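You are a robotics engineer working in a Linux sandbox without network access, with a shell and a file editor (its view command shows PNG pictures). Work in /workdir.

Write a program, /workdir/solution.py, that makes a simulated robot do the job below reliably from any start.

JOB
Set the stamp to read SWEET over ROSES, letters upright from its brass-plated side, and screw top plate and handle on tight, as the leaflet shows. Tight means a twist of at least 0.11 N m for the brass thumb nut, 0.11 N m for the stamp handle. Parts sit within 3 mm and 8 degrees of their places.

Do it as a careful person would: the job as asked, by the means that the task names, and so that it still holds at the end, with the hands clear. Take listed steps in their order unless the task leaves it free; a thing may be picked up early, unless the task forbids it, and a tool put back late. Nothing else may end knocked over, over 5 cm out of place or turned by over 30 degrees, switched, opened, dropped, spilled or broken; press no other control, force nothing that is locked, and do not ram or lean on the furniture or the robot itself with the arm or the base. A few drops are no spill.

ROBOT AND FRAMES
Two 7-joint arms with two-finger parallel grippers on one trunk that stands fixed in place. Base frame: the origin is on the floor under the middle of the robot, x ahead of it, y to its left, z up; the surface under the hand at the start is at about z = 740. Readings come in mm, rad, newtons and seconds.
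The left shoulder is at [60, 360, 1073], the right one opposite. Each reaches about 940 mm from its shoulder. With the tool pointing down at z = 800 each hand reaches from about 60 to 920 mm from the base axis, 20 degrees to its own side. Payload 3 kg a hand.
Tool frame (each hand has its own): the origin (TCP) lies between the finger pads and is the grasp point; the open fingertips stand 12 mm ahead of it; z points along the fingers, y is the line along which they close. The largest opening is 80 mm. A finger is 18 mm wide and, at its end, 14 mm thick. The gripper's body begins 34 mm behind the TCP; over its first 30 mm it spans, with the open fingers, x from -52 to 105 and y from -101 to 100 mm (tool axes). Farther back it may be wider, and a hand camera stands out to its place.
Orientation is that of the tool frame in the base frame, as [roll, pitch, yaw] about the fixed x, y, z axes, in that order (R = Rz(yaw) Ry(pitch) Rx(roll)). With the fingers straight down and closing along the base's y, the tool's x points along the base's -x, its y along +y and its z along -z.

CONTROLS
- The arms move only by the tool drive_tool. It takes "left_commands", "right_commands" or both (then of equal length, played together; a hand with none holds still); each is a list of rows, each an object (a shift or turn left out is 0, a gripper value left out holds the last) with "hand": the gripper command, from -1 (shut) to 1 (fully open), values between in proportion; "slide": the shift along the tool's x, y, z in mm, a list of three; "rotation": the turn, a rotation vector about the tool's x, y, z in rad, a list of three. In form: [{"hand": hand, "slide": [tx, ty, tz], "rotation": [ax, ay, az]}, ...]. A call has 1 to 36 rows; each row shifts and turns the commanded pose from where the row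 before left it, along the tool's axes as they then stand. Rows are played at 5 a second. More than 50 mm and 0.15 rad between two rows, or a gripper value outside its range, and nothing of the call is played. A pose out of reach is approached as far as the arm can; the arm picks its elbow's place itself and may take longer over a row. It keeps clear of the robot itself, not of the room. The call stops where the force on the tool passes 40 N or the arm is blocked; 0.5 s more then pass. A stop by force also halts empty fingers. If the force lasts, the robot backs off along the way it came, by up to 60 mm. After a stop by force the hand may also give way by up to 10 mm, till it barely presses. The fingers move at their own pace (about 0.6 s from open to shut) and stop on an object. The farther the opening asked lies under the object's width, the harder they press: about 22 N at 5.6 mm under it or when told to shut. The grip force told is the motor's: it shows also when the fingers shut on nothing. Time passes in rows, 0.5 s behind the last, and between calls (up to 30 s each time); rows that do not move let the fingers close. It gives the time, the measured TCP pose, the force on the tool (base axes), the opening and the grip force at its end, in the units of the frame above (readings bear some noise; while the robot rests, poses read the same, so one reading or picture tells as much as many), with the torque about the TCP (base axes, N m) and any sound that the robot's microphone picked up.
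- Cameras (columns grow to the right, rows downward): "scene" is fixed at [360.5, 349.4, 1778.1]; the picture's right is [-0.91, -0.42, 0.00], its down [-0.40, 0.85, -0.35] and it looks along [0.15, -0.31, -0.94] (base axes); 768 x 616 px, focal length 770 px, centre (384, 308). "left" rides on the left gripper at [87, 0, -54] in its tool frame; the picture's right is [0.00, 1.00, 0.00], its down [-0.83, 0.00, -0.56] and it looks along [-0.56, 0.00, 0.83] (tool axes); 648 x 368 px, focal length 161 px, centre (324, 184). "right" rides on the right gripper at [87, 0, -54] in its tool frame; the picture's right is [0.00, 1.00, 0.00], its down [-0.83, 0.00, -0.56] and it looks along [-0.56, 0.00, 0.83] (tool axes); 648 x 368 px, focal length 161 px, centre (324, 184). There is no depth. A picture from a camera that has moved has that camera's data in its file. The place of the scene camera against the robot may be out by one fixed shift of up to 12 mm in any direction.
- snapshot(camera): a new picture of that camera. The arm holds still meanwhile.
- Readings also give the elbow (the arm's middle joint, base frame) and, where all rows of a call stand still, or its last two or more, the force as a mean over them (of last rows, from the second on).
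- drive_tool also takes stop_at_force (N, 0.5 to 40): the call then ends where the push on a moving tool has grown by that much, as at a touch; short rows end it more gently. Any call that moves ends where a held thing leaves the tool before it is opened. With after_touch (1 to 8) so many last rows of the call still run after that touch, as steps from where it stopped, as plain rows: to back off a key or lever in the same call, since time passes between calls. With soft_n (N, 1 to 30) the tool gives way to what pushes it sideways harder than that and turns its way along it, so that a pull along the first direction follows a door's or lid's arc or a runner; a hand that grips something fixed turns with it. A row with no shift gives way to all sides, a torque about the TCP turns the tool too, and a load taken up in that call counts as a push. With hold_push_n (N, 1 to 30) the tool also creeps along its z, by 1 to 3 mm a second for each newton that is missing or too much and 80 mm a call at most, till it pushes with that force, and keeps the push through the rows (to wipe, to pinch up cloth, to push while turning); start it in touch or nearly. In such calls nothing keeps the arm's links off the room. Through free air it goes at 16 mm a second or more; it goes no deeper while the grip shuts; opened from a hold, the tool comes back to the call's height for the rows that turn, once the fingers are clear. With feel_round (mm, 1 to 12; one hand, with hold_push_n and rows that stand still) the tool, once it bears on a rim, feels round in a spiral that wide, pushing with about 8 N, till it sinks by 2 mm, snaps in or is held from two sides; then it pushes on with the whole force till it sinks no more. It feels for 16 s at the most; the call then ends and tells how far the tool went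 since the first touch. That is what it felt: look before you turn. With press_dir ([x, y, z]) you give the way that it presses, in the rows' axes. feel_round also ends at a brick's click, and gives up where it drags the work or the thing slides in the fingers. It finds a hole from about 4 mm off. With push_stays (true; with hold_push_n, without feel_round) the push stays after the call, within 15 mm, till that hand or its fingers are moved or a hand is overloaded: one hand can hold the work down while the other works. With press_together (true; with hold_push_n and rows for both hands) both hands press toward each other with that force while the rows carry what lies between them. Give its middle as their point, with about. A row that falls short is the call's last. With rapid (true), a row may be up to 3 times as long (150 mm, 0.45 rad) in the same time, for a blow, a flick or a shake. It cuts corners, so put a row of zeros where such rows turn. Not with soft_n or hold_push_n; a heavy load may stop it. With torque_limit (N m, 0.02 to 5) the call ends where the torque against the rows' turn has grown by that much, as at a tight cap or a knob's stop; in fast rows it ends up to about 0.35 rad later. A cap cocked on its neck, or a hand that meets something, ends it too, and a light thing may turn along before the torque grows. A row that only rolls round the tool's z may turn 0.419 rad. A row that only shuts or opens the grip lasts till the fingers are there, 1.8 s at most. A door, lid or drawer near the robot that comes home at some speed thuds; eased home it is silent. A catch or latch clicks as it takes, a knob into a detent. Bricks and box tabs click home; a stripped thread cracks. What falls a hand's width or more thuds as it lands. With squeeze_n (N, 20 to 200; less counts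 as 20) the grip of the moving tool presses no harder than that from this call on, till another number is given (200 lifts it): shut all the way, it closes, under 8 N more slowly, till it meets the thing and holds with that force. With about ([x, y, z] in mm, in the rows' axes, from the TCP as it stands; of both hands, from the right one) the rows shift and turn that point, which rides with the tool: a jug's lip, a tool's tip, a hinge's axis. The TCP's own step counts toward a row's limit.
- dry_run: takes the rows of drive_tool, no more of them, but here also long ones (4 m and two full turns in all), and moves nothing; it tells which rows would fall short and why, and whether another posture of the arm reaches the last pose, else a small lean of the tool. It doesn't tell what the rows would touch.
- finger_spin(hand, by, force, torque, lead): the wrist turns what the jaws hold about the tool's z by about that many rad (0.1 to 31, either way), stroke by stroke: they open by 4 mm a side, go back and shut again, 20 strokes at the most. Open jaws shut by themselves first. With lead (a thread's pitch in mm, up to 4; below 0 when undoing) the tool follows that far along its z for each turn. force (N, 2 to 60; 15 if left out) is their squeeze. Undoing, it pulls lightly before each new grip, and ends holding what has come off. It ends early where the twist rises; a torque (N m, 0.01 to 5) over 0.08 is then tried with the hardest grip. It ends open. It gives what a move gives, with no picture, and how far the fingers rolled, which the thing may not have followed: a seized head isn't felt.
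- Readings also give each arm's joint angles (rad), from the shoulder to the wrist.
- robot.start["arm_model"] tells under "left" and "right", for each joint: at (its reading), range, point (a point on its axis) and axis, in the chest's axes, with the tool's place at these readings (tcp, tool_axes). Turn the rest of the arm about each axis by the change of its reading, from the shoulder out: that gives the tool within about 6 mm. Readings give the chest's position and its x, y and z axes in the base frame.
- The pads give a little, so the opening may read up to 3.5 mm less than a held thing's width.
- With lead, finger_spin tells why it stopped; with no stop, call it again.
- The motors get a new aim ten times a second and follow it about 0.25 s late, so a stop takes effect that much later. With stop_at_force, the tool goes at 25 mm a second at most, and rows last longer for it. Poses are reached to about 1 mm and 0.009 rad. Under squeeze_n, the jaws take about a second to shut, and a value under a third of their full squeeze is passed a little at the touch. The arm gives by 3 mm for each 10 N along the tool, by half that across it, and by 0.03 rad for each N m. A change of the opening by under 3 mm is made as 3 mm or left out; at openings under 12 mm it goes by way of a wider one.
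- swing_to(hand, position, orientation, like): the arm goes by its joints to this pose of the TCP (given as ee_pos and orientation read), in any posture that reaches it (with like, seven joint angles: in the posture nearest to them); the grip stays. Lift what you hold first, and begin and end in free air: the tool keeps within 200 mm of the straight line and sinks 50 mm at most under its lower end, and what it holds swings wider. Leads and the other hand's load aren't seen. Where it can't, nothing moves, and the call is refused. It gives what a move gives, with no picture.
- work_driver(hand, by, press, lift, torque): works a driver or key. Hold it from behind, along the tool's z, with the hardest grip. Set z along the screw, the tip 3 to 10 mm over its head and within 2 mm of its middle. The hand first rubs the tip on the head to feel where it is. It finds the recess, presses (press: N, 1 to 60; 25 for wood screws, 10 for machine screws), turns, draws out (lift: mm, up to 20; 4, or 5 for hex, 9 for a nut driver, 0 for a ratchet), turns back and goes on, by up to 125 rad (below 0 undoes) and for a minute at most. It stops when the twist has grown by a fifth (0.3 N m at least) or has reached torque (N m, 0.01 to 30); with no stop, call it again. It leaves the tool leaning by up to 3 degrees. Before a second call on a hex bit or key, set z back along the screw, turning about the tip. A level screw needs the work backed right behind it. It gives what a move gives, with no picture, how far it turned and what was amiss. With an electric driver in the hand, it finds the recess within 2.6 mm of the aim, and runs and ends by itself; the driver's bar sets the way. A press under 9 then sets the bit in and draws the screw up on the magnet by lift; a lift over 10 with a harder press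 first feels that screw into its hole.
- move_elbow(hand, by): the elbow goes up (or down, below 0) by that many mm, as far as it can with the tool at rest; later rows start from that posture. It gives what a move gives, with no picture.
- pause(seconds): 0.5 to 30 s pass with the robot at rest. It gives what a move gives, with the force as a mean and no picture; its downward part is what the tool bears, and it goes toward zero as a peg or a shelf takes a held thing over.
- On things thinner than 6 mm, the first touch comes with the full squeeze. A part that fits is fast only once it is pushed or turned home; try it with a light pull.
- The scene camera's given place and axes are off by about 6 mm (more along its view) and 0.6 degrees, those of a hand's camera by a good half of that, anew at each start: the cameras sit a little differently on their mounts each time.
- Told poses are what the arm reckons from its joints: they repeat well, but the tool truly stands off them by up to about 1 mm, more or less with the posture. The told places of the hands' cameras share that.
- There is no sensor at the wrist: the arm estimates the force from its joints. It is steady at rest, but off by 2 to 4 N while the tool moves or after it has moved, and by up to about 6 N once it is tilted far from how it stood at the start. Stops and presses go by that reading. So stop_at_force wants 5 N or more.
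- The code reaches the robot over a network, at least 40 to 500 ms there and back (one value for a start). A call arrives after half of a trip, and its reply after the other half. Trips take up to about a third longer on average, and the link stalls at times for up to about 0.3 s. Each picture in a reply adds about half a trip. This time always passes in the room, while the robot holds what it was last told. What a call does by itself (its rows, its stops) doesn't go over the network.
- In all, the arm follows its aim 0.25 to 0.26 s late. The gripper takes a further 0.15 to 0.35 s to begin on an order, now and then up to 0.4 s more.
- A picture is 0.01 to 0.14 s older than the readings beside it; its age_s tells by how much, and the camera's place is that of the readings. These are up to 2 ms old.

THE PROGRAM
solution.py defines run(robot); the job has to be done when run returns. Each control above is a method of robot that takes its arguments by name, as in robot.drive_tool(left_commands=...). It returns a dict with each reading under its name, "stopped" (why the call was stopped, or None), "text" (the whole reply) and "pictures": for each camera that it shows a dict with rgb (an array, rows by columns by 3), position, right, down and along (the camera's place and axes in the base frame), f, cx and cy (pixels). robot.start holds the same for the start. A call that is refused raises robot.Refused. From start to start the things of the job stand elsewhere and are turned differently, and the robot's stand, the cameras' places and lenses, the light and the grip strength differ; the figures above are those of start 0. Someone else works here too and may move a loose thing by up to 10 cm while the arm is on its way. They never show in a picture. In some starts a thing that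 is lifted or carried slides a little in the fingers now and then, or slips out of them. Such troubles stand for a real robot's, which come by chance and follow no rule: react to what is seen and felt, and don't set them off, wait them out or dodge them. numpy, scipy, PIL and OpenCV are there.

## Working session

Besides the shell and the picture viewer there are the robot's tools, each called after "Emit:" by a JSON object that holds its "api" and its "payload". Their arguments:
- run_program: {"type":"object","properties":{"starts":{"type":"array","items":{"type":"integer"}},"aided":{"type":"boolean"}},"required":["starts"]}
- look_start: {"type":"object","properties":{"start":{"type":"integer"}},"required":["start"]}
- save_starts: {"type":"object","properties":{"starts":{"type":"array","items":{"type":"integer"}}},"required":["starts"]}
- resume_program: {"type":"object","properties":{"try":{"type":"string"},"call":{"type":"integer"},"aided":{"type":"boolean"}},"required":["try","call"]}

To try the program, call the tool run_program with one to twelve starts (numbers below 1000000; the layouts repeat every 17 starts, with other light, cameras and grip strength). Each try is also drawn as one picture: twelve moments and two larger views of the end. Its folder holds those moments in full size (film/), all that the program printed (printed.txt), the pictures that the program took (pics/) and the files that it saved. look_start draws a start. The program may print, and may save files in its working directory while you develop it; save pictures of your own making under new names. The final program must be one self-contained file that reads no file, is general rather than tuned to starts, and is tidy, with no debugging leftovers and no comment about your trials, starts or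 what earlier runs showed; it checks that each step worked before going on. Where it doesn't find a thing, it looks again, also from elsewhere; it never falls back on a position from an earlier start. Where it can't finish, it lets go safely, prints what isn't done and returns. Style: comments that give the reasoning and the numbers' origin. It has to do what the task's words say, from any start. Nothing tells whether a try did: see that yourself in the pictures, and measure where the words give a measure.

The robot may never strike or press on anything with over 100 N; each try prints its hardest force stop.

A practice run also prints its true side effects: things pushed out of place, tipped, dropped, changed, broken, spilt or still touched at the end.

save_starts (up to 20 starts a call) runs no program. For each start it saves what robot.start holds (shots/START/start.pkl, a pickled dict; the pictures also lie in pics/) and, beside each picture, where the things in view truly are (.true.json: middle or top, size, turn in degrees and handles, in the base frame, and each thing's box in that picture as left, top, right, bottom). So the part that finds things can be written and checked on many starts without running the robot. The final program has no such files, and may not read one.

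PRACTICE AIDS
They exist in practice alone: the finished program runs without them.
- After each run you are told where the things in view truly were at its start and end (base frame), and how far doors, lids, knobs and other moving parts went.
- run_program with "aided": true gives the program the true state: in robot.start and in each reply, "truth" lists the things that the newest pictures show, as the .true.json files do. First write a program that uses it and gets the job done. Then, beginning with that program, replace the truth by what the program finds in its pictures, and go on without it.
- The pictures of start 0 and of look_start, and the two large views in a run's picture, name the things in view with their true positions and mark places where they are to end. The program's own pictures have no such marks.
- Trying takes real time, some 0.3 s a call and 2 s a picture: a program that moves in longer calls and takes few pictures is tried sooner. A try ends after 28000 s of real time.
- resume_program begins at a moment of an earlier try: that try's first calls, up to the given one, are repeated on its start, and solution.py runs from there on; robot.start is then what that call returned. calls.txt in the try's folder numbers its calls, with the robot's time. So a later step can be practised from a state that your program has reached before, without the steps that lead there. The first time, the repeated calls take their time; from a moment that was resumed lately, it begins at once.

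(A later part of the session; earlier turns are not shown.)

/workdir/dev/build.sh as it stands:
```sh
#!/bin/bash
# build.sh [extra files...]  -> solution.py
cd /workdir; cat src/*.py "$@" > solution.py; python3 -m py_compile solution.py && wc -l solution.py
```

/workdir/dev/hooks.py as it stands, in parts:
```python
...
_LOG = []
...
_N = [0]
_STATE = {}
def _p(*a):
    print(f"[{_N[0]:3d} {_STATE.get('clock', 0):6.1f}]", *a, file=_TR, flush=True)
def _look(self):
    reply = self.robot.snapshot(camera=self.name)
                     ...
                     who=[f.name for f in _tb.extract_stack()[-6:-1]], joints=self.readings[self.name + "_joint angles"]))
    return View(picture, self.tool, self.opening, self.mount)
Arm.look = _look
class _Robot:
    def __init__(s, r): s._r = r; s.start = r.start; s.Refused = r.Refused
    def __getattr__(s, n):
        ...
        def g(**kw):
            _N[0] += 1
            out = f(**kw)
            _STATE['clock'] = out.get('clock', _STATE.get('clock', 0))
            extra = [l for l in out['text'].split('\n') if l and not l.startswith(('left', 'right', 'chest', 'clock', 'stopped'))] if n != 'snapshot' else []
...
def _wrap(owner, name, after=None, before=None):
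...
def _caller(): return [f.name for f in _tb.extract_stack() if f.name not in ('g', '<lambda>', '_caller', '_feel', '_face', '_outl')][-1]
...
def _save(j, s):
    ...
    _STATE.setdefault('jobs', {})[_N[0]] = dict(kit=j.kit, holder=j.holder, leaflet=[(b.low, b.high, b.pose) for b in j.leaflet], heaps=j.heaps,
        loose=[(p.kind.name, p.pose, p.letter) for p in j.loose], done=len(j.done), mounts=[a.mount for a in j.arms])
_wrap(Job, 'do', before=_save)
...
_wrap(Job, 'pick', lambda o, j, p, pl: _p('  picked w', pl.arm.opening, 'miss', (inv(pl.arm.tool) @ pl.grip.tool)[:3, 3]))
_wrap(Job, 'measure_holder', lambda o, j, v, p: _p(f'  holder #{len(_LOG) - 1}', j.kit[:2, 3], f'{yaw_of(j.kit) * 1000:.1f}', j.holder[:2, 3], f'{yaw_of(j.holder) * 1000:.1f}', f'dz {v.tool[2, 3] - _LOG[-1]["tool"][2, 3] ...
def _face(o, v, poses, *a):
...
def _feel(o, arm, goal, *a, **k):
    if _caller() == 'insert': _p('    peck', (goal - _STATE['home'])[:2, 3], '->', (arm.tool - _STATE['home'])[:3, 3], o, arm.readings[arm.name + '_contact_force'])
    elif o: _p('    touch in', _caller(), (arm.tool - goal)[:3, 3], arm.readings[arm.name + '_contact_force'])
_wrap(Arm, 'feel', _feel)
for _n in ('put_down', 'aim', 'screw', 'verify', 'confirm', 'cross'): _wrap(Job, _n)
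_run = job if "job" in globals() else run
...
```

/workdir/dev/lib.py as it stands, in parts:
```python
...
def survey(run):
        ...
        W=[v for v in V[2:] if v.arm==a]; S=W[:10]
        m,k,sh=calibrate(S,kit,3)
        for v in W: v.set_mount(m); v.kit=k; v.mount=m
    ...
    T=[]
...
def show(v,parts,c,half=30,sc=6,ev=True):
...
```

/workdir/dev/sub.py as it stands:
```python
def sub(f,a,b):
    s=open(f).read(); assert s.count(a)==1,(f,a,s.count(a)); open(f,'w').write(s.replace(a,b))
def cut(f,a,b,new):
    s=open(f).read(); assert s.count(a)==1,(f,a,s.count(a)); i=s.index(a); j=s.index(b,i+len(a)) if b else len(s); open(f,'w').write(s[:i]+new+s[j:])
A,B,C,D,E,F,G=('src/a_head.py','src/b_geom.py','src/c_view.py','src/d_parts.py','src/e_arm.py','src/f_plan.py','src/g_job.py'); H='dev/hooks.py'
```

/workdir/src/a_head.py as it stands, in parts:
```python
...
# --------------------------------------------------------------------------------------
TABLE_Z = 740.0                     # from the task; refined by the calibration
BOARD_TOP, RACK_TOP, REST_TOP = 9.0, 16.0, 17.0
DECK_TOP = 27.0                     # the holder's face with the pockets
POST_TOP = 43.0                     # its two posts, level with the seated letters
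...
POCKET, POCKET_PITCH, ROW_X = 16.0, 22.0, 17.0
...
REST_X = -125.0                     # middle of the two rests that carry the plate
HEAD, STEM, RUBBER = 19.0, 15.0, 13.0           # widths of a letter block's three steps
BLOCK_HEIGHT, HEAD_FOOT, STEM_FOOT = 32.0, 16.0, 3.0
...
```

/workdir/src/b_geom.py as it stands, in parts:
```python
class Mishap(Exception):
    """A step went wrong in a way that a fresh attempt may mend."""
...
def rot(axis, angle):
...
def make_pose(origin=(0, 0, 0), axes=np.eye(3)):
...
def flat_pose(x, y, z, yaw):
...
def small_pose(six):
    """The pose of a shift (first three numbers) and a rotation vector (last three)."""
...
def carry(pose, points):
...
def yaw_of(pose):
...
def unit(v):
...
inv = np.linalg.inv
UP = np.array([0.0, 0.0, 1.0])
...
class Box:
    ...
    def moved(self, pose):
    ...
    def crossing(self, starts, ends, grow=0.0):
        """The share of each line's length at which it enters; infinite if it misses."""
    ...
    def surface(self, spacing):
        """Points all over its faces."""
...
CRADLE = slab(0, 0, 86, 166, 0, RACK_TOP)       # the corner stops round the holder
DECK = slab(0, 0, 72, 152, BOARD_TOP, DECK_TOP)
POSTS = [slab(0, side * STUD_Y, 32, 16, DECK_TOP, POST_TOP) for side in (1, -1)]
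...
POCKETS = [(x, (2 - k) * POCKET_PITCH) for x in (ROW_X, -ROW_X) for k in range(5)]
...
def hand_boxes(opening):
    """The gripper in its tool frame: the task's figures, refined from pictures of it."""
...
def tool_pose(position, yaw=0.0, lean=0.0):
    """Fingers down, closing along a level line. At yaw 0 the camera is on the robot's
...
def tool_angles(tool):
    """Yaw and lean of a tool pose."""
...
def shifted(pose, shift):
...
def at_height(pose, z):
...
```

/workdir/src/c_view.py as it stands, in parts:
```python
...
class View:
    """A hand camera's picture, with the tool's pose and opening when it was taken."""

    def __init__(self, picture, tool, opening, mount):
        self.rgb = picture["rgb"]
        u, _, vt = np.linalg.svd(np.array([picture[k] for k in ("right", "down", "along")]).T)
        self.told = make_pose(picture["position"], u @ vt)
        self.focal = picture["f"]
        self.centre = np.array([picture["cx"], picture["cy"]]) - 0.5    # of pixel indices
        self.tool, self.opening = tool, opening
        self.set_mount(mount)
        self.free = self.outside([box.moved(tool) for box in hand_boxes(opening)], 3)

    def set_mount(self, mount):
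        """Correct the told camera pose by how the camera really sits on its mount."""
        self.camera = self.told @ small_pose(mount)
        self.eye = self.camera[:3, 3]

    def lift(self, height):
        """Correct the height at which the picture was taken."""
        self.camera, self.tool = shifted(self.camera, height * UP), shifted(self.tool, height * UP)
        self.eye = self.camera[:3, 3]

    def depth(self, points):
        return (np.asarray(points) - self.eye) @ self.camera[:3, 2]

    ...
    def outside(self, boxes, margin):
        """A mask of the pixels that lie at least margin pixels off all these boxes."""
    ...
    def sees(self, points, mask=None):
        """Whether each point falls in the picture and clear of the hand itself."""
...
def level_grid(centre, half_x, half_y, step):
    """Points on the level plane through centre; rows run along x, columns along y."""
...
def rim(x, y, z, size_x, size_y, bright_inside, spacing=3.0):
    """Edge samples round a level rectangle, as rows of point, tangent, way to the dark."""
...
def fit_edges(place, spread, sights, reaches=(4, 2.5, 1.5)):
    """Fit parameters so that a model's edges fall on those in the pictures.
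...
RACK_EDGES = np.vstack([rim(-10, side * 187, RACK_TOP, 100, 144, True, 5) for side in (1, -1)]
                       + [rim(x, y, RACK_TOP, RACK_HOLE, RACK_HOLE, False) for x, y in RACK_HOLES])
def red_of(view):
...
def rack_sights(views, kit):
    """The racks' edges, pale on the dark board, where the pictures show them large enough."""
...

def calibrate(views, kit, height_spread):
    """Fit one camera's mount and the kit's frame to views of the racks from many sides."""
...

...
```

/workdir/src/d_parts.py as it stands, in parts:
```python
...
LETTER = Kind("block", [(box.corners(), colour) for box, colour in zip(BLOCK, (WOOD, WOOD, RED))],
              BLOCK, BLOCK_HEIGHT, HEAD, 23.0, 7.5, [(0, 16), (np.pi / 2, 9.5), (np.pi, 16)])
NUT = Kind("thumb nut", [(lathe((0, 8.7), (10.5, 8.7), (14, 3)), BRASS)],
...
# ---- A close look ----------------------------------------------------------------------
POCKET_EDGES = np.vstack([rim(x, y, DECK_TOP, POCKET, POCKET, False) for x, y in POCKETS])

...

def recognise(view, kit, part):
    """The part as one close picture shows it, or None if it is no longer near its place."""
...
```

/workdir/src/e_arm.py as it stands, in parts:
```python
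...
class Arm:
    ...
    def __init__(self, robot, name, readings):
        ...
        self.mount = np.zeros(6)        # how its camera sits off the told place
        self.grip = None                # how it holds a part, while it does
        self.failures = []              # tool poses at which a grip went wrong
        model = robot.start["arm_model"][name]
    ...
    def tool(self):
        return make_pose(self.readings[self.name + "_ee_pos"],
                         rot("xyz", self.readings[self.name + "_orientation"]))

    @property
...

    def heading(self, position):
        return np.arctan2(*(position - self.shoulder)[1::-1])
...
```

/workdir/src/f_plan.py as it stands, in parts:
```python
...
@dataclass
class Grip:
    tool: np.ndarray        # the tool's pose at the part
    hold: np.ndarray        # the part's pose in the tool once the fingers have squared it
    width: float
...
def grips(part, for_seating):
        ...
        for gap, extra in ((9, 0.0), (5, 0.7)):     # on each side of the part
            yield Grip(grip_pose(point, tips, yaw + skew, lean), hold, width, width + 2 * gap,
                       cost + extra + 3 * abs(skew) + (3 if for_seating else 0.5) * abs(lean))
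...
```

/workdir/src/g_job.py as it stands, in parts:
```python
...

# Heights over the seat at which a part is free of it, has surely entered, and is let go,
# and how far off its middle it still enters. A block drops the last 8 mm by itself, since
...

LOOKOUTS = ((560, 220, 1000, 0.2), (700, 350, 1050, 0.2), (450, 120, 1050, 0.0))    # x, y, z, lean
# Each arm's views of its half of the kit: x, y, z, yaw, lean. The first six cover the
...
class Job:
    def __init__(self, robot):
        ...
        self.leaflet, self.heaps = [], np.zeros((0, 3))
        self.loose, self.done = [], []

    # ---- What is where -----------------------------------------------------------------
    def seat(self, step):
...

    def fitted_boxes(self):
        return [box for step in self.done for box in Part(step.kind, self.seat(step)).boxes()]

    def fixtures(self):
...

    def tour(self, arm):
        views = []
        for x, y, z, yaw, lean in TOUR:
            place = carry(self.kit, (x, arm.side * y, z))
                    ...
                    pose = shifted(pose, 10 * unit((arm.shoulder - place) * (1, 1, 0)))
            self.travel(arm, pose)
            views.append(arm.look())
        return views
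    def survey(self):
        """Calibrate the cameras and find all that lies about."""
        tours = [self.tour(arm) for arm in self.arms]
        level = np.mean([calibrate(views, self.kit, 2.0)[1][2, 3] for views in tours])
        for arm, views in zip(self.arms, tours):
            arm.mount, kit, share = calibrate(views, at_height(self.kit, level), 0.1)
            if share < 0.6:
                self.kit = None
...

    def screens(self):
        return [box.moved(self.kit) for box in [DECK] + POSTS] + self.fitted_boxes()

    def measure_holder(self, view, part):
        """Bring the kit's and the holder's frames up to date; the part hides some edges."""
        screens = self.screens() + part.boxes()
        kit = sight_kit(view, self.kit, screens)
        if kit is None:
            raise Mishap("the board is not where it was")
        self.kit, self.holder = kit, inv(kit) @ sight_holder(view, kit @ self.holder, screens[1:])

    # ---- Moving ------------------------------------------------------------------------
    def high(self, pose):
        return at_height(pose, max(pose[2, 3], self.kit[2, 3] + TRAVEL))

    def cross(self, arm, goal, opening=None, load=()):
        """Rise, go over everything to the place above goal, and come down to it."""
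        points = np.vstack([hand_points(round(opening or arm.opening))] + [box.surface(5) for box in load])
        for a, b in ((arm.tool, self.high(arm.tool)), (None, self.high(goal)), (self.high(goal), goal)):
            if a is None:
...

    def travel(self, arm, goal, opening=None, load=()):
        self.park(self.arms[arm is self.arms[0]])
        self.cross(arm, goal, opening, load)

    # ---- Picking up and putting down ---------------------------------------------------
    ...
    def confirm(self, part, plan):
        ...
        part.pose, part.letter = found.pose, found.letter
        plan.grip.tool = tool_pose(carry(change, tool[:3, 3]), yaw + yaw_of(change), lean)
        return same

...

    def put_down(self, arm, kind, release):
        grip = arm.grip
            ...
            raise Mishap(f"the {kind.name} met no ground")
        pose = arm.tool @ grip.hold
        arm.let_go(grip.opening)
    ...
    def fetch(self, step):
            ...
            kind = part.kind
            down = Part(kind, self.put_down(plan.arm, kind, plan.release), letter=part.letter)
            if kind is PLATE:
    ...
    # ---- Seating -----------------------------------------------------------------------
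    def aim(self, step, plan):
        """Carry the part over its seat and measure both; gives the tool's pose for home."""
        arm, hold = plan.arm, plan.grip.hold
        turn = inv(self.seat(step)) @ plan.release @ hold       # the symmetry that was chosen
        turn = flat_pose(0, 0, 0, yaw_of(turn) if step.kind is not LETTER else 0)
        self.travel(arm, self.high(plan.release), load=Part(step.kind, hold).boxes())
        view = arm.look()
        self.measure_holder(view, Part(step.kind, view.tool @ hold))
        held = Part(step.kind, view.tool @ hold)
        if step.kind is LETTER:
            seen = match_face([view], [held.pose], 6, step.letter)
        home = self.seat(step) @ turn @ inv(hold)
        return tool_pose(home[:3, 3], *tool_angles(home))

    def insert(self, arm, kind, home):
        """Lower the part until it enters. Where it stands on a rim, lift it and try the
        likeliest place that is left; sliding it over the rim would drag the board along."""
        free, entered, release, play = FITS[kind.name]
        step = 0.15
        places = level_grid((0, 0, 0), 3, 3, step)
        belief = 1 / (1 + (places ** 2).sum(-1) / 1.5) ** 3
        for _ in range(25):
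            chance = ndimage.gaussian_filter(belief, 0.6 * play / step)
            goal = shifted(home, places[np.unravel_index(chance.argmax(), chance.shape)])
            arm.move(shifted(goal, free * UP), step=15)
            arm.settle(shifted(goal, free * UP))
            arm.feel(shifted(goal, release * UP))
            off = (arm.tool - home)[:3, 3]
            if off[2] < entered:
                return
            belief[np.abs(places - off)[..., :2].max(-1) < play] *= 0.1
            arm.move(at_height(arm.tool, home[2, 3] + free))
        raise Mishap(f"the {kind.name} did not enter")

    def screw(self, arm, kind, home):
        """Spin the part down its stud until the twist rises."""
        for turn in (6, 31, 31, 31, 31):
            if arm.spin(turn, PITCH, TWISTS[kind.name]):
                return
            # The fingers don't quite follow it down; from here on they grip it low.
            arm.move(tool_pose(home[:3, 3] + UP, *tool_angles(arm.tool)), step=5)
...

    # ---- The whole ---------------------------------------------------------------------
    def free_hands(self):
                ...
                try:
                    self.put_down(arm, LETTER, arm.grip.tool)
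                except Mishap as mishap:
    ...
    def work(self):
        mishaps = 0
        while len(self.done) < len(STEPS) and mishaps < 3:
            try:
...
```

```bash
cd /workdir && cat > dev/p1.py <<'E'
exec(open('dev/sub.py').read())
sub(A,'TABLE_Z = 740.0                     # from the task; refined by the calibration','TABLE_Z = 740.0                     # from the task; each arm makes it exact by a touch')
# ---- View
cut(C,'    def __init__(self, picture, tool, opening, mount):','    def depth(self, points):','''    def __init__(self, picture, tool, opening, mount):
        self.rgb = picture["rgb"]
        u, _, vt = np.linalg.svd(np.array([picture[k] for k in ("right", "down", "along")]).T)
        self.told = make_pose(picture["position"], u @ vt)
        self.focal = picture["f"]
        self.centre = np.array([picture["cx"], picture["cy"]]) - 0.5    # of pixel indices
        self.tool, self.opening = tool, opening
        self.lifted = 0.0       # how much higher than told the hand has turned out to be
        self.set_mount(mount)
        self.free = self.outside([box.moved(tool) for box in hand_boxes(opening)], 3)

    def set_mount(self, mount):
        """Correct the told camera pose by how the camera really sits on its mount."""
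        self.camera = self.told @ small_pose(mount)
        self.eye = self.camera[:3, 3]

    def lift(self, height):
        """Correct the height at which the picture was taken."""
        self.camera, self.tool = shifted(self.camera, height * UP), shifted(self.tool, height * UP)
        self.eye, self.lifted = self.camera[:3, 3], self.lifted + height

''')
cut(C,'def calibrate(views, kit, height_spread):',None,'''def calibrate(views, kit):
    """Fit one camera's mount and the kit's frame to views of the racks from many sides."""
    def place(x):
        for view in views:
            view.set_mount(x[3:])
        return kit @ flat_pose(x[0], x[1], 0, x[2])

    # The mount's deviations are the task's, about 3 mm and 0.3 degrees, with some to spare.
    x, share = fit_edges(place, (8, 8, 0.03, 4, 4, 6, 0.007, 0.007, 0.007),
                         lambda pose: rack_sights(views, pose), (8, 6, 4, 3, 2, 1.5))
    return x[3:], place(x), share
''')
# ---- close look
cut(D,'POCKET_EDGES = ','def recognise(','''CRADLE_EDGES = rim(0, 0, RACK_TOP, *(2 * CRADLE.high[:2]), True, 2.5)
KIT_EDGES = np.vstack([RACK_EDGES, CRADLE_EDGES[(np.abs(CRADLE_EDGES[:, 0, :2]) > (24, 64)).all(1)]]
                      + [rim(REST_X, side * 33, REST_TOP, 36, 10, True) for side in (1, -1)])


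def unhidden(view, pose, edges, screens):
    points = carry(pose, edges[:, 0])
    short = points + 4 * unit(view.eye - points)        # so that no box hides its own edges
    hidden = np.any([box.crossing(view.eye, short, 1.0) < 1 for box in screens], 0)
    return edges[view.sees(points) & ~hidden]


def sight_kit(view, kit, screens):
    """The kit's frame from its pale fittings in one picture, or None if they don't show.

    The camera looks aslant, so a millimetre of error in its told height would shift all
    that it sees by as much. That height is put right here.
    """
    def fit(spread, reaches):
        return fit_edges(lambda x: kit @ flat_pose(*x), spread,
                         lambda pose: [(view, red_of(view), 4.0, unhidden(view, pose, KIT_EDGES, screens))], reaches)

    x, share = fit((2, 2, 0.8, 0.01), (3, 2, 1.5))
    far, far_share = fit((6, 6, 0.8, 0.03), (8, 5, 3, 2, 1.5))      # the board slides easily
    if far_share > share + 0.1:
        x, share = far, far_share
    if share < 0.35:
        return None
    view.lift(-x[2])
    return kit @ flat_pose(x[0], x[1], 0, x[3])


def sight_holder(view, kit, filled, screens):
    """The holder's frame from its pockets and letters: it has 1 mm of play on the board."""
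    edges = np.vstack([rim(x, y, POST_TOP, HEAD, HEAD, True, 4) if k < filled
                       else rim(x, y, DECK_TOP, POCKET, POCKET, False) for k, (x, y) in enumerate(POCKETS)])
    x, _ = fit_edges(lambda x: kit @ flat_pose(x[0], x[1], 0, x[2]), (0.7, 0.7, 0.005),
                     lambda pose: [(view, red_of(view), 2.0, unhidden(view, pose, edges, screens))], (2.5, 1.5))
    return kit @ flat_pose(x[0], x[1], 0, x[2])


''')
# ---- Arm
sub(E,'''        self.grip = None                # how it holds a part, while it does
''','''        self.zero = None                # by how much it tells its height too high
        self.grip = None                # how it holds a part, while it does
''')
sub(E,'''        return make_pose(self.readings[self.name + "_ee_pos"],
                         rot("xyz", self.readings[self.name + "_orientation"]))
''','''        return make_pose(self.levelled(self.readings[self.name + "_ee_pos"]),
                         rot("xyz", self.readings[self.name + "_orientation"]))
''')
sub(E,'''    def heading(self, position):''','''    def levelled(self, position):
        return position - UP * (self.zero or 0.0)

    def heading(self, position):''')
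sub(E,'''        return View(picture, self.tool, self.opening, self.mount)
''','''        picture = dict(picture, position=self.levelled(picture["position"]))
        return View(picture, self.tool, self.opening, self.mount)
''')
# ---- Grip knows its kind
sub(F,'''class Grip:
''','''class Grip:
    kind: Kind
''')
sub(F,'yield Grip(grip_pose(','yield Grip(kind, grip_pose(')
# ---- Job
cut(G,'# Heights over the seat at which','LOOKOUTS = ','''# Heights over the seat at which a part is free of it, has surely entered, and is lowered
# to, and how far off its middle it still enters.
FITS = {LETTER.name: (18.5, 11.0, 8.5, 0.45), PLATE.name: (16.0, 4.0, -3.0, 0.7),
        NUT.name: (10.0, 9.0, 1.0, 0.6), HANDLE.name: (11.0, 10.0, 1.0, 0.6)}
TWISTS = {NUT.name: 0.18, HANDLE.name: 0.22}    # well over the 0.11 asked: the reading is coarse
PITCH = 0.8                                     # of the M5 studs

''')
sub(G,'''        self.loose, self.done = [], []
''','''        self.loose, self.done = [], []
        self.placed = None              # the plan by which this step's part got to its seat
''')
cut(G,'''        tours = [self.tour(arm) for arm in self.arms]''','            if share < 0.6:','''        tours = [self.tour(arm) for arm in self.arms]
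        for arm, views in zip(self.arms, tours):
            arm.mount, kit, share = calibrate(views, self.kit)
''')
sub(G,'''    def tour(self, arm):
        views = []
''','''    def level(self, arm):
        """Touch the empty holder's deck, so that the arm knows its height over the kit."""
        deck, relief = carry(self.kit, UP * DECK_TOP), self.relief()
        tool = min((grip_pose(deck, deck[2], yaw, 0) for yaw in ALL_ROUND),
                   key=lambda tool: effort(arm, relief, shifted(tool, 20 * UP), 0))
        height = self.touch(arm, tool, 25, 25)
        if height is None:
            self.kit = None
            raise Mishap("the holder was not met where it was seen")
        arm.zero = height

    def tour(self, arm):
        if arm.zero is None:
            self.level(arm)
        views = []
''')
sub(G,'self.travel(arm, pose)\n','self.travel(arm, pose, 80)\n')
cut(G,'    def screens(self):','    # ---- Moving','''    def screens(self):
        return [box.moved(self.kit) for box in [DECK] + POSTS] + self.fitted_boxes()

    def measure_holder(self, view, hiding=()):
        """Bring the kit's and the holder's frames up to date."""
        # The plate is clear, and so it hides nothing.
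        screens = self.screens() + list(hiding)
        kit = sight_kit(view, self.kit, screens)
        if kit is None:
            raise Mishap("the board is not where it was")
        self.kit, self.holder = kit, inv(kit) @ sight_holder(view, kit, len(self.done), screens)

''')
sub(G,'''    def fitted_boxes(self):
        return [box for step in self.done for box in Part(step.kind, self.seat(step)).boxes()]
''','''    def fitted_boxes(self, but=None):
        return [box for step in self.done if step.kind is not but
                for box in Part(step.kind, self.seat(step)).boxes()]
''')
sub(G,'''        return [box.moved(self.kit) for box in [DECK] + POSTS] + self.fitted_boxes()
''','''        """What hides things from the cameras; the plate is clear."""
        return [box.moved(self.kit) for box in [DECK] + POSTS] + self.fitted_boxes(but=PLATE)
''')
sub(G,'''        # The plate is clear, and so it hides nothing.
''','')
sub(G,'''        points = np.vstack([hand_points(round(opening or arm.opening))] + [box.surface(5) for box in load])
''','''        points = hand_points(round(arm.opening if opening is None else opening))
        if arm.holds():
            points = np.vstack([points] + [box.surface(5) for box in Part(arm.grip.kind, arm.grip.hold).boxes()])
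''')
sub(G,'def cross(self, arm, goal, opening=None, load=()):','def cross(self, arm, goal, opening=None):')
sub(G,'''    def travel(self, arm, goal, opening=None, load=()):
        self.park(self.arms[arm is self.arms[0]])
        self.cross(arm, goal, opening, load)
''','''    def travel(self, arm, goal, opening=None):
        self.park(self.arms[arm is self.arms[0]])
        self.cross(arm, goal, opening)

    def touch(self, arm, tool, above, below):
        """How far over this pose the shut fingers meet something; None if they don't."""
        self.travel(arm, shifted(tool, above * UP), 0)
        return (arm.tool - tool)[2, 3] if arm.feel(shifted(tool, -below * UP)) else None
''')
sub(G,'''        plan.grip.tool = tool_pose(carry(change, tool[:3, 3]), yaw + yaw_of(change), lean)
''','''        plan.grip.tool = tool_pose(carry(change, tool[:3, 3]) - view.lifted * UP, yaw + yaw_of(change), lean)
''')
cut(G,'    def put_down(self, arm, kind, release):','        pose = arm.tool @ grip.hold','''    def put_down(self, arm, release):
        grip = arm.grip
        self.travel(arm, shifted(release, 14 * UP))
        if not arm.feel(shifted(release, -8 * UP), 2):
            raise Mishap(f"the {grip.kind.name} met no ground")
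''')
sub(G,'self.put_down(plan.arm, kind, plan.release)','self.put_down(plan.arm, plan.release)')
sub(G,'self.put_down(arm, LETTER, arm.grip.tool)','self.put_down(arm, arm.grip.tool)')
cut(G,'    def aim(self, step, plan):','    # ---- The whole','''    def aim(self, step, plan):
        """Carry the part over its seat and measure both; gives the tool's pose for home."""
        arm, kind, hold = plan.arm, step.kind, plan.grip.hold
        turn = inv(self.seat(step)) @ plan.release @ hold       # the symmetry that was chosen
        turn = flat_pose(0, 0, 0, yaw_of(turn) if kind is not LETTER else 0)
        self.travel(arm, self.high(plan.release))
        view = arm.look()
        self.measure_holder(view, Part(kind, view.tool @ hold).boxes() * (kind is not PLATE))
        if kind is LETTER:      # the pockets are tight: see where it lies across the fingers
            seen = match_face([view], [view.tool @ hold], 6, step.letter)
            off = (inv(view.tool) @ seen.pose - hold)[0, 3]
            if seen.score < 0.45 or abs(off) > 4:
                raise Mishap("the block has slid in the fingers")
            hold = shifted(hold, (0.8 * off, 0, 0))
        home = self.seat(step) @ turn @ inv(hold)
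        return tool_pose(home[:3, 3] - view.lifted * UP, *tool_angles(home))

    def insert(self, arm, kind, home):
        """Lower the part until it enters. Where it stands on a rim, lift it and try the
        likeliest place that is left; sliding it over the rim would drag the board along."""
        free, entered, lowest, play = FITS[kind.name]
        step, start = 0.15, free + 6        # it may hang lower in the fingers than is known
        places = level_grid((0, 0, 0), 4, 4, step)
        belief = 1 / (1 + (places ** 2).sum(-1) / 1.5) ** 3
        for _ in range(25):
            chance = ndimage.gaussian_filter(belief, 0.6 * play / step)
            goal = shifted(home, places[np.unravel_index(chance.argmax(), chance.shape)])
            arm.move(shifted(goal, start * UP), step=15)
            arm.settle(shifted(goal, start * UP))
            arm.feel(shifted(goal, lowest * UP))
            off = (arm.tool - home)[:3, 3]
            if off[2] < entered:
                return
            apart = np.abs(places - off)[..., :2].max(-1)
            belief[apart < play] *= 0.1
            if kind is LETTER:      # the narrower rubber goes in from 1.5 mm off, and 3 mm deep
                belief[(apart < 1.0) if off[2] > HEAD_FOOT - 1.3 else (apart > 1.7)] *= 0.3
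            start = max(free, off[2] + 2.5)
            arm.move(at_height(arm.tool, home[2, 3] + start))
        raise Mishap(f"the {kind.name} did not enter")

    def release(self, arm, home):
        """The fingers don't fit between the letters: a block drops the last bit by itself."""
        if arm.grip.kind is LETTER:
            arm.move(at_height(arm.tool, home[2, 3] + 10.5))
        arm.let_go(arm.grip.width + 12)

    def gap(self, step):
        """Press lightly on the placed part's top; returns how far it is over its seat."""
        top = carry(self.seat(step), UP * step.kind.height)
        return self.touch(self.placed.arm, grip_pose(top, top[2], *tool_angles(self.placed.release)), 18, 4)

    def screw(self, step):
        """Spin the part down its stud until it twice takes the twist and sinks no more."""
        arm, kind, seat = self.placed.arm, step.kind, self.seat(step)
        twist, stops, last = TWISTS[kind.name], 0, np.inf
        # The fingertips stay 1.5 mm higher than they first took it, well clear of the plate.
        around = grip_pose(seat[:3, 3], seat[2, 3] + kind.height - kind.grip_depth + 1.5,
                           *tool_angles(self.placed.release))
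        if arm.holds():
            arm.spin(2 * np.pi, PITCH, twist)       # a first turn, to catch the thread
        for _ in range(12):
            gap = self.gap(step)
            if gap is None or gap > FITS[kind.name][0]:
                self.placed = None
                raise Mishap(f"the {kind.name} is not on its stud")
            if last - gap < 0.3:
                if stops >= 2 and gap < 1.5:
                    return
                if not stops:                       # the fingers slip round it before that twist
                    twist = max(twist - 0.025, 0.13)
            arm.move(shifted(around, (kind.grip_depth + gap + 4) * UP), step=10)
            arm.set_opening(kind.width + 16)
            arm.feel(around, 4, 8)
            turn = np.clip(2 * np.pi * (gap / PITCH + 1), 2 * np.pi, 31)
            stops, last = stops + 1 if arm.spin(turn, PITCH / 8, twist) else 0, gap
        raise Mishap(f"the {kind.name} did not get tight")

    def verify(self, step):
        """Feel that the part is down on its seat, and read a letter once more."""
        arm, gap = self.placed.arm, self.gap(step)
        seated = gap is not None and abs(gap) < 1.5
        if seated and step.kind is LETTER:
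            arm.move(self.high(arm.tool), step=15, opening=40)
            view = arm.look()
            self.measure_holder(view, Part(LETTER, self.seat(step)).boxes())
            seated = match_face([view], [self.seat(step)], 3, step.letter).score > 0.6
        if not seated:
            self.placed = None
            raise Mishap(f"{step.name} is not seated")

    def do(self, step):
        if self.placed is None:
            plan = self.fetch(step)
            home = self.aim(step, plan)
            self.insert(plan.arm, step.kind, home)
            self.placed = plan
            if step.kind.name not in TWISTS:
                self.release(plan.arm, home)
        if step.kind.name in TWISTS:
            self.screw(step)
        else:
            self.verify(step)
        self.placed = None
        self.done.append(step)

''')
sub(G,'mishaps < 3','mishaps < 6')
# ---- hooks
cut(H,'def _look(self):','class _Robot:','''_look0 = Arm.look
def _look(self):
    view = _look0(self)
    reply = _STATE['reply']; picture = reply["pictures"][self.name]
    meta = {k: v for k, v in picture.items() if k != "rgb"}; meta['position'] = self.levelled(meta['position'])
    _LOG.append(dict(arm=self.name, meta=meta, png=cv2.imencode(".png", picture["rgb"])[1], tool=self.tool, opening=self.opening,
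                     mount=np.array(self.mount), truth=reply.get("truth"), clock=self.readings["clock"], call=_N[0],
                     who=[f.name for f in _tb.extract_stack()[-8:-1]], joints=self.readings[self.name + "_joint angles"]))
    return view
Arm.look = _look
''')
sub(H,"            out = f(**kw)\n","            out = _STATE['reply'] = f(**kw)\n")
sub(H,"lambda o, j, v, p: _p(f'  holder","lambda o, j, v, p=(): _p(f'  holder")
sub(H,"    elif o: _p('    touch in'","    elif _caller() == 'touch': pass\n    elif o: _p('    touch in'")
sub(H,"for _n in ('put_down',","_wrap(Job, 'touch', lambda o, j, a, *r: _p('    gap', a.name, o and round(o, 2)))\nfor _n in ('put_down',")
sub(H,"mounts=[a.mount for a in j.arms])","mounts=[a.mount for a in j.arms], zeros=[a.zero for a in j.arms])")
E
python3 dev/p1.py && sed -i 's/calibrate(S,kit,3)/calibrate(S,at_height(kit,TABLE_Z))/' dev/lib.py && dev/build.sh dev/hooks.py
```

```text
1757 solution.py
```

```bash
cd /workdir && cat > dev/p1.py <<'E'
exec(open('dev/sub.py').read())
sub(G,'''        return (arm.tool - tool)[2, 3] if arm.feel(shifted(tool, -below * UP)) else None
''','''        height = (arm.tool - tool)[2, 3] if arm.feel(shifted(tool, -below * UP)) else None
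        arm.move(shifted(tool, (above + max(height or 0, 0)) * UP), step=15)
        return height
''')
sub(G,'''        top = carry(self.seat(step), UP * step.kind.height)
        return self.touch(self.placed.arm, grip_pose(top, top[2], *tool_angles(self.placed.release)), 18, 4)
''','''        arm, top = self.placed.arm, carry(self.seat(step), UP * step.kind.height)
        tool = grip_pose(top, top[2], *tool_angles(self.placed.release))
        arm.move(at_height(arm.tool, max(arm.tool[2, 3], tool[2, 3] + 18)), step=15)    # before the fingers shut
        return self.touch(arm, tool, 18, 4)
''')
sub(G,'''            arm.move(shifted(around, (kind.grip_depth + gap + 4) * UP), step=10)
            arm.set_opening(kind.width + 16)
''','''            arm.set_opening(kind.width + 16)
''')
E
python3 dev/p1.py && dev/build.sh dev/hooks.py
```

```text
1760 solution.py
```

Emit:
{"api": "run_program", "payload": {"starts": [1,4,0,3,2,5], "aided": true}}

```text
start 1: the program ran to its end; ended at 1484 s after 578 calls; force stops 0; side effects: none; picture: runs/016_start1/film.png
truly, at the start (base frame, mm): letter block middle [589.0, -111.0, 765.0], turned 165.0 degrees; letter block middle [822.0, 387.0, 756.0], turned -21.0 degrees; letter block middle [745.0, -9.0, 765.0], turned 14.0 degrees; letter block middle [583.0, 215.0, 765.0], turned -16.0 degrees; letter block middle [494.0, 282.0, 765.0], turned 78.0 degrees; letter block middle [521.0, -17.0, 765.0], turned 174.0 degrees; letter block middle [687.0, -13.0, 765.0], turned -170.0 degrees; letter block middle [810.0, 350.0, 756.0], turned 180.0 degrees; letter block middle [641.0, -181.0, 765.0], turned -159.0 degrees; letter block middle [639.0, 450.0, 756.0], turned -105.0 degrees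; clear top plate middle [547.0, 90.0, 764.0], turned -90.0 degrees; brass thumb nut middle [690.0, 462.0, 747.0], turned 30.0 degrees; brass thumb nut middle [439.0, 200.0, 747.0], turned -4.0 degrees; stamp handle middle [584.0, -173.0, 763.0], turned -166.0 degrees; stamp project board middle [617.0, 90.0, 748.0], turned -90.0 degrees; stamp holder middle [672.0, 90.0, 773.0], turned -90.0 degrees
truly, at the end (base frame, mm): letter block middle [689.0, 135.0, 767.0], turned -89.0 degrees; letter block middle [689.0, 113.0, 767.0], turned -89.0 degrees; letter block middle [656.0, 69.0, 767.0], turned -89.0 degrees; letter block middle [690.0, 91.0, 767.0], turned -89.0 degrees; letter block middle [690.0, 47.0, 767.0], turned -89.0 degrees; letter block middle [655.0, 135.0, 767.0], turned -89.0 degrees; letter block middle [655.0, 113.0, 767.0], turned -89.0 degrees; letter block middle [656.0, 47.0, 767.0], turned -89.0 degrees; letter block middle [690.0, 69.0, 767.0], turned -89.0 degrees; letter block middle [656.0, 91.0, 767.0], turned -89.0 degrees; clear top plate middle [673.0, 90.0, 790.0], turned -89.0 degrees; brass thumb nut middle [672.0, 158.0, 796.0], turned -153.0 degrees; brass thumb nut middle [673.0, 24.0, 796.0], turned -81.0 degrees; stamp handle middle [673.0, 90.0, 810.0], turned -74.0 degrees; floral cloth middle [744.0, -425.0, 766.0], its own corners [[787.0, -470.0, 740.0], [697.0, -564.0, 758.0], [612.0, -345.0, 740.0], [759.0, -243.0, 740.0]], 29% lying open
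At letter 4 of ROSES: the block has slid in the fingers.
The stamp is set and screwed tight.

start 4: the program ran to its end; ended at 564 s after 358 calls; force stops 0; side effects: none; picture: runs/016_start4/film.png
truly, at the start (base frame, mm): letter block middle [516.0, -241.0, 765.0], turned 89.0 degrees; letter block middle [834.0, 207.0, 756.0], turned -112.0 degrees; letter block middle [684.0, -346.0, 765.0], turned 79.0 degrees; letter block middle [577.0, 149.0, 765.0], turned -42.0 degrees; letter block middle [538.0, 204.0, 765.0], turned 108.0 degrees; letter block middle [396.0, -240.0, 756.0], turned -62.0 degrees; letter block middle [720.0, -170.0, 765.0], turned -143.0 degrees; letter block middle [494.0, 120.0, 765.0], turned -96.0 degrees; letter block middle [499.0, -169.0, 765.0], turned -77.0 degrees; letter block middle [584.0, 50.0, 765.0], turned 0.0 degrees; clear top plate middle [547.0, -60.0, 764.0], turned -90.0 degrees; brass thumb nut middle [771.0, 295.0, 747.0], turned 13.0 degrees; brass thumb nut middle [734.0, 85.0, 756.0], turned 24.0 degrees; stamp handle middle [736.0, -338.0, 763.0], turned -78.0 degrees; stamp holder middle [672.0, -60.0, 773.0], turned -90.0 degrees; stamp project board middle [617.0, -60.0, 748.0], turned -90.0 degrees
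truly, at the end (base frame, mm): letter block middle [516.0, -241.0, 765.0], turned 89.0 degrees; letter block middle [689.0, -38.0, 767.0], turned -90.0 degrees; letter block middle [684.0, -346.0, 765.0], turned 79.0 degrees; letter block middle [577.0, 149.0, 765.0], turned -42.0 degrees; letter block middle [538.0, 204.0, 765.0], turned 108.0 degrees; letter block middle [396.0, -240.0, 756.0], turned -62.0 degrees; letter block middle [720.0, -170.0, 765.0], turned -143.0 degrees; letter block middle [690.0, -16.0, 767.0], turned -91.0 degrees; letter block middle [499.0, -169.0, 765.0], turned -77.0 degrees; letter block middle [584.0, 50.0, 765.0], turned 0.0 degrees; clear top plate middle [547.0, -60.0, 764.0], turned -90.0 degrees; brass thumb nut middle [771.0, 295.0, 747.0], turned 13.0 degrees; brass thumb nut middle [734.0, 85.0, 756.0], turned 24.0 degrees; stamp handle middle [736.0, -338.0, 763.0], turned -78.0 degrees; floral cloth middle [744.0, -575.0, 766.0], its own corners [[787.0, -620.0, 740.0], [697.0, -714.0, 758.0], [612.0, -495.0, 740.0], [759.0, -393.0, 740.0]], 29% lying open
At letter 2 of SWEET: the grip on the block failed.
At letter 2 of SWEET: letter 2 of SWEET is not seated.
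At letter 2 of SWEET: its part was not found.
At letter 2 of SWEET: its part was not found.
At letter 2 of SWEET: its part was not found.
At letter 2 of SWEET: its part was not found.
Not done: letter 2 of SWEET, letter 3 of SWEET, letter 4 of SWEET, letter 5 of SWEET, letter 1 of ROSES, letter 2 of ROSES, letter 3 of ROSES, letter 4 of ROSES, letter 5 of ROSES, the top plate, the left thumb nut, the right thumb nut, the handle.

start 0: the program ran to its end; ended at 801 s after 464 calls; force stops 0; side effects: none; picture: runs/016_start0/film.png
truly, at the start (base frame, mm): letter block middle [553.0, -195.0, 765.0], turned 14.0 degrees; letter block middle [730.0, 209.0, 765.0], turned 90.0 degrees; letter block middle [787.0, -242.0, 749.0], turned 18.0 degrees; letter block middle [664.0, 391.0, 756.0], turned -176.0 degrees; letter block middle [538.0, 191.0, 765.0], turned 25.0 degrees; letter block middle [412.0, -111.0, 756.0], turned -4.0 degrees; letter block middle [453.0, -154.0, 756.0], turned 135.0 degrees; letter block middle [576.0, 165.0, 765.0], turned 82.0 degrees; letter block middle [427.0, -227.0, 756.0], turned 120.0 degrees; letter block middle [543.0, 246.0, 765.0], turned -95.0 degrees; clear top plate middle [547.0, 40.0, 764.0], turned -90.0 degrees; brass thumb nut middle [470.0, -58.0, 747.0], turned 144.0 degrees; brass thumb nut middle [597.0, 329.0, 756.0], turned -45.0 degrees; stamp handle middle [698.0, -237.0, 762.0], turned 159.0 degrees; stamp holder middle [672.0, 40.0, 773.0], turned -90.0 degrees; stamp project board middle [617.0, 40.0, 748.0], turned -90.0 degrees
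truly, at the end (base frame, mm): letter block middle [553.0, -195.0, 765.0], turned 14.0 degrees; letter block middle [689.0, 62.0, 767.0], turned -90.0 degrees; letter block middle [380.0, -41.0, 756.0], turned -120.0 degrees; letter block middle [689.0, 40.0, 767.0], turned -90.0 degrees; letter block middle [688.0, -3.0, 767.0], turned -90.0 degrees; letter block middle [412.0, -111.0, 756.0], turned -4.0 degrees; letter block middle [453.0, -154.0, 756.0], turned 135.0 degrees; letter block middle [576.0, 165.0, 765.0], turned 82.0 degrees; letter block middle [689.0, 18.0, 767.0], turned -90.0 degrees; letter block middle [688.0, 85.0, 767.0], turned -90.0 degrees; clear top plate middle [547.0, 40.0, 764.0], turned -90.0 degrees; brass thumb nut middle [470.0, -58.0, 747.0], turned 144.0 degrees; brass thumb nut middle [597.0, 329.0, 756.0], turned -45.0 degrees; stamp handle middle [698.0, -237.0, 762.0], turned 159.0 degrees; floral cloth middle [744.0, -475.0, 766.0], its own corners [[788.0, -519.0, 740.0], [697.0, -613.0, 758.0], [612.0, -395.0, 740.0], [759.0, -293.0, 740.0]], 29% lying open
At letter 5 of SWEET: letter 5 of SWEET is not seated.
At letter 5 of SWEET: its part was not found.
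At letter 5 of SWEET: its part was not found.
At letter 5 of SWEET: its part was not found.
At letter 5 of SWEET: its part was not found.
At letter 5 of SWEET: its part was not found.
Not done: letter 5 of SWEET, letter 1 of ROSES, letter 2 of ROSES, letter 3 of ROSES, letter 4 of ROSES, letter 5 of ROSES, the top plate, the left thumb nut, the right thumb nut, the handle.

start 3: the program ran to its end; ended at 865 s after 579 calls; force stops 0; side effects: none; picture: runs/016_start3/film.png
truly, at the start (base frame, mm): letter block middle [870.0, -162.0, 756.0], turned 180.0 degrees; letter block middle [702.0, 308.0, 765.0], turned -87.0 degrees; letter block middle [705.0, -240.0, 765.0], turned 117.0 degrees; letter block middle [551.0, 265.0, 765.0], turned 69.0 degrees; letter block middle [496.0, 220.0, 765.0], turned 149.0 degrees; letter block middle [520.0, -76.0, 765.0], turned -54.0 degrees; letter block middle [659.0, -231.0, 765.0], turned 46.0 degrees; letter block middle [772.0, 365.0, 749.0], turned 55.0 degrees; letter block middle [570.0, -190.0, 765.0], turned -94.0 degrees; letter block middle [409.0, -56.0, 756.0], turned -105.0 degrees; clear top plate middle [547.0, 40.0, 764.0], turned -90.0 degrees; brass thumb nut middle [745.0, 155.0, 756.0], turned -129.0 degrees; brass thumb nut middle [527.0, 320.0, 756.0], turned 119.0 degrees; stamp handle middle [493.0, -168.0, 763.0], turned 54.0 degrees; stamp project board middle [617.0, 40.0, 748.0], turned -90.0 degrees; stamp holder middle [672.0, 40.0, 773.0], turned -90.0 degrees
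truly, at the end (base frame, mm): letter block middle [690.0, 63.0, 767.0], turned -90.0 degrees; letter block middle [690.0, 19.0, 767.0], turned -90.0 degrees; letter block middle [656.0, 19.0, 767.0], turned -90.0 degrees; letter block middle [690.0, -3.0, 767.0], turned -91.0 degrees; letter block middle [656.0, 85.0, 767.0], turned -90.0 degrees; letter block middle [656.0, 63.0, 767.0], turned -89.0 degrees; letter block middle [655.0, 41.0, 767.0], turned -90.0 degrees; letter block middle [690.0, 41.0, 767.0], turned -90.0 degrees; letter block middle [690.0, 85.0, 767.0], turned -89.0 degrees; clear top plate middle [547.0, 40.0, 764.0], turned -90.0 degrees; brass thumb nut middle [745.0, 155.0, 756.0], turned -129.0 degrees; brass thumb nut middle [527.0, 320.0, 756.0], turned 119.0 degrees; stamp handle middle [494.0, -168.0, 763.0], turned 54.0 degrees; floral cloth middle [744.0, -475.0, 766.0], its own corners [[788.0, -519.0, 740.0], [697.0, -613.0, 758.0], [612.0, -395.0, 740.0], [759.0, -293.0, 740.0]], 29% lying open
At letter 5 of ROSES: the block is not where it was.
At letter 5 of ROSES: the block is not where it was.
At letter 5 of ROSES: the block is not where it was.
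At letter 5 of ROSES: the block is not where it was.
At letter 5 of ROSES: the block is not where it was.
At letter 5 of ROSES: the block is not where it was.
Not done: letter 5 of ROSES, the top plate, the left thumb nut, the right thumb nut, the handle.

start 2: the program ran to its end; ended at 759 s after 544 calls; force stops 0; side effects: none; picture: runs/016_start2/film.png
truly, at the start (base frame, mm): letter block middle [456.0, -238.0, 756.0], turned 96.0 degrees; letter block middle [561.0, 150.0, 765.0], turned 3.0 degrees; letter block middle [767.0, -380.0, 749.0], turned -36.0 degrees; letter block middle [613.0, 116.0, 765.0], turned -180.0 degrees; letter block middle [599.0, 75.0, 765.0], turned 92.0 degrees; letter block middle [595.0, -290.0, 765.0], turned 167.0 degrees; letter block middle [518.0, -210.0, 756.0], turned -21.0 degrees; letter block middle [790.0, 100.0, 765.0], turned -16.0 degrees; letter block middle [648.0, -268.0, 765.0], turned -178.0 degrees; letter block middle [778.0, -172.0, 765.0], turned 73.0 degrees; clear top plate middle [613.0, -116.0, 763.0], turned 83.0 degrees; brass thumb nut middle [559.0, 230.0, 756.0], turned -21.0 degrees; brass thumb nut middle [746.0, 298.0, 747.0], turned 57.0 degrees; stamp handle middle [476.0, -134.0, 753.0], turned -9.0 degrees; stamp project board middle [667.0, -60.0, 748.0], turned -90.0 degrees; stamp holder middle [722.0, -60.0, 773.0], turned -90.0 degrees
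truly, at the end (base frame, mm): letter block middle [705.0, -59.0, 767.0], turned -91.0 degrees; letter block middle [740.0, -38.0, 767.0], turned -90.0 degrees; letter block middle [706.0, -81.0, 767.0], turned -90.0 degrees; letter block middle [740.0, -82.0, 767.0], turned -90.0 degrees; letter block middle [739.0, -104.0, 767.0], turned -90.0 degrees; letter block middle [706.0, -15.0, 767.0], turned -91.0 degrees; letter block middle [706.0, -37.0, 767.0], turned -90.0 degrees; letter block middle [705.0, -103.0, 767.0], turned -89.0 degrees; letter block middle [740.0, -60.0, 767.0], turned -90.0 degrees; letter block middle [740.0, -16.0, 767.0], turned -92.0 degrees; clear top plate middle [613.0, -116.0, 763.0], turned 83.0 degrees; brass thumb nut middle [559.0, 230.0, 756.0], turned -21.0 degrees; brass thumb nut middle [746.0, 298.0, 747.0], turned 57.0 degrees; stamp handle middle [476.0, -134.0, 753.0], turned -9.0 degrees
At letter 5 of ROSES: letter 5 of ROSES is not seated.
At letter 5 of ROSES: its part was not found.
At letter 5 of ROSES: its part was not found.
At letter 5 of ROSES: its part was not found.
At letter 5 of ROSES: its part was not found.
At letter 5 of ROSES: its part was not found.
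Not done: letter 5 of ROSES, the top plate, the left thumb nut, the right thumb nut, the handle.

start 5: the program ran to its end; ended at 1060 s after 497 calls; force stops 0; side effects: none; picture: runs/016_start5/film.png
truly, at the start (base frame, mm): letter block middle [418.0, -122.0, 756.0], turned -66.0 degrees; letter block middle [623.0, 94.0, 765.0], turned 129.0 degrees; letter block middle [469.0, -246.0, 749.0], turned 30.0 degrees; letter block middle [579.0, 202.0, 765.0], turned -144.0 degrees; letter block middle [877.0, 241.0, 756.0], turned 53.0 degrees; letter block middle [730.0, 137.0, 765.0], turned -137.0 degrees; letter block middle [845.0, -283.0, 756.0], turned 148.0 degrees; letter block middle [711.0, 334.0, 756.0], turned 22.0 degrees; letter block middle [540.0, -276.0, 765.0], turned -53.0 degrees; letter block middle [721.0, -165.0, 765.0], turned 84.0 degrees; clear top plate middle [547.0, -10.0, 764.0], turned -90.0 degrees; brass thumb nut middle [780.0, 236.0, 747.0], turned -31.0 degrees; brass thumb nut middle [518.0, 164.0, 756.0], turned -22.0 degrees; stamp handle middle [541.0, -227.0, 763.0], turned 14.0 degrees; stamp holder middle [672.0, -10.0, 773.0], turned -90.0 degrees; stamp project board middle [617.0, -10.0, 748.0], turned -90.0 degrees
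truly, at the end (base frame, mm): letter block middle [689.0, 32.0, 767.0], turned -90.0 degrees; letter block middle [689.0, 10.0, 767.0], turned -90.0 degrees; letter block middle [655.0, -33.0, 767.0], turned -90.0 degrees; letter block middle [688.0, -11.0, 767.0], turned -90.0 degrees; letter block middle [689.0, -56.0, 767.0], turned -90.0 degrees; letter block middle [655.0, 33.0, 767.0], turned -90.0 degrees; letter block middle [655.0, 11.0, 767.0], turned -90.0 degrees; letter block middle [655.0, -11.0, 767.0], turned -90.0 degrees; letter block middle [688.0, -34.0, 767.0], turned -90.0 degrees; letter block middle [654.0, -55.0, 767.0], turned -90.0 degrees; clear top plate middle [672.0, -10.0, 790.0], turned -91.0 degrees; brass thumb nut middle [672.0, 56.0, 796.0], turned -104.0 degrees; brass thumb nut middle [672.0, -78.0, 798.0], turned -40.0 degrees; stamp handle middle [541.0, -227.0, 763.0], turned 14.0 degrees; stamp holder middle [672.0, -11.0, 773.0], turned -90.0 degrees; stamp project board middle [617.0, -11.0, 748.0], turned -90.0 degrees
At the right thumb nut: the right arm fell short.
At the right thumb nut: the right arm fell short.
At the right thumb nut: the right arm fell short.
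At the right thumb nut: the right arm fell short.
At the right thumb nut: the right arm fell short.
At the right thumb nut: the right arm fell short.
Clearing the hands: the right arm fell short.
Not done: the right thumb nut, the handle.
```

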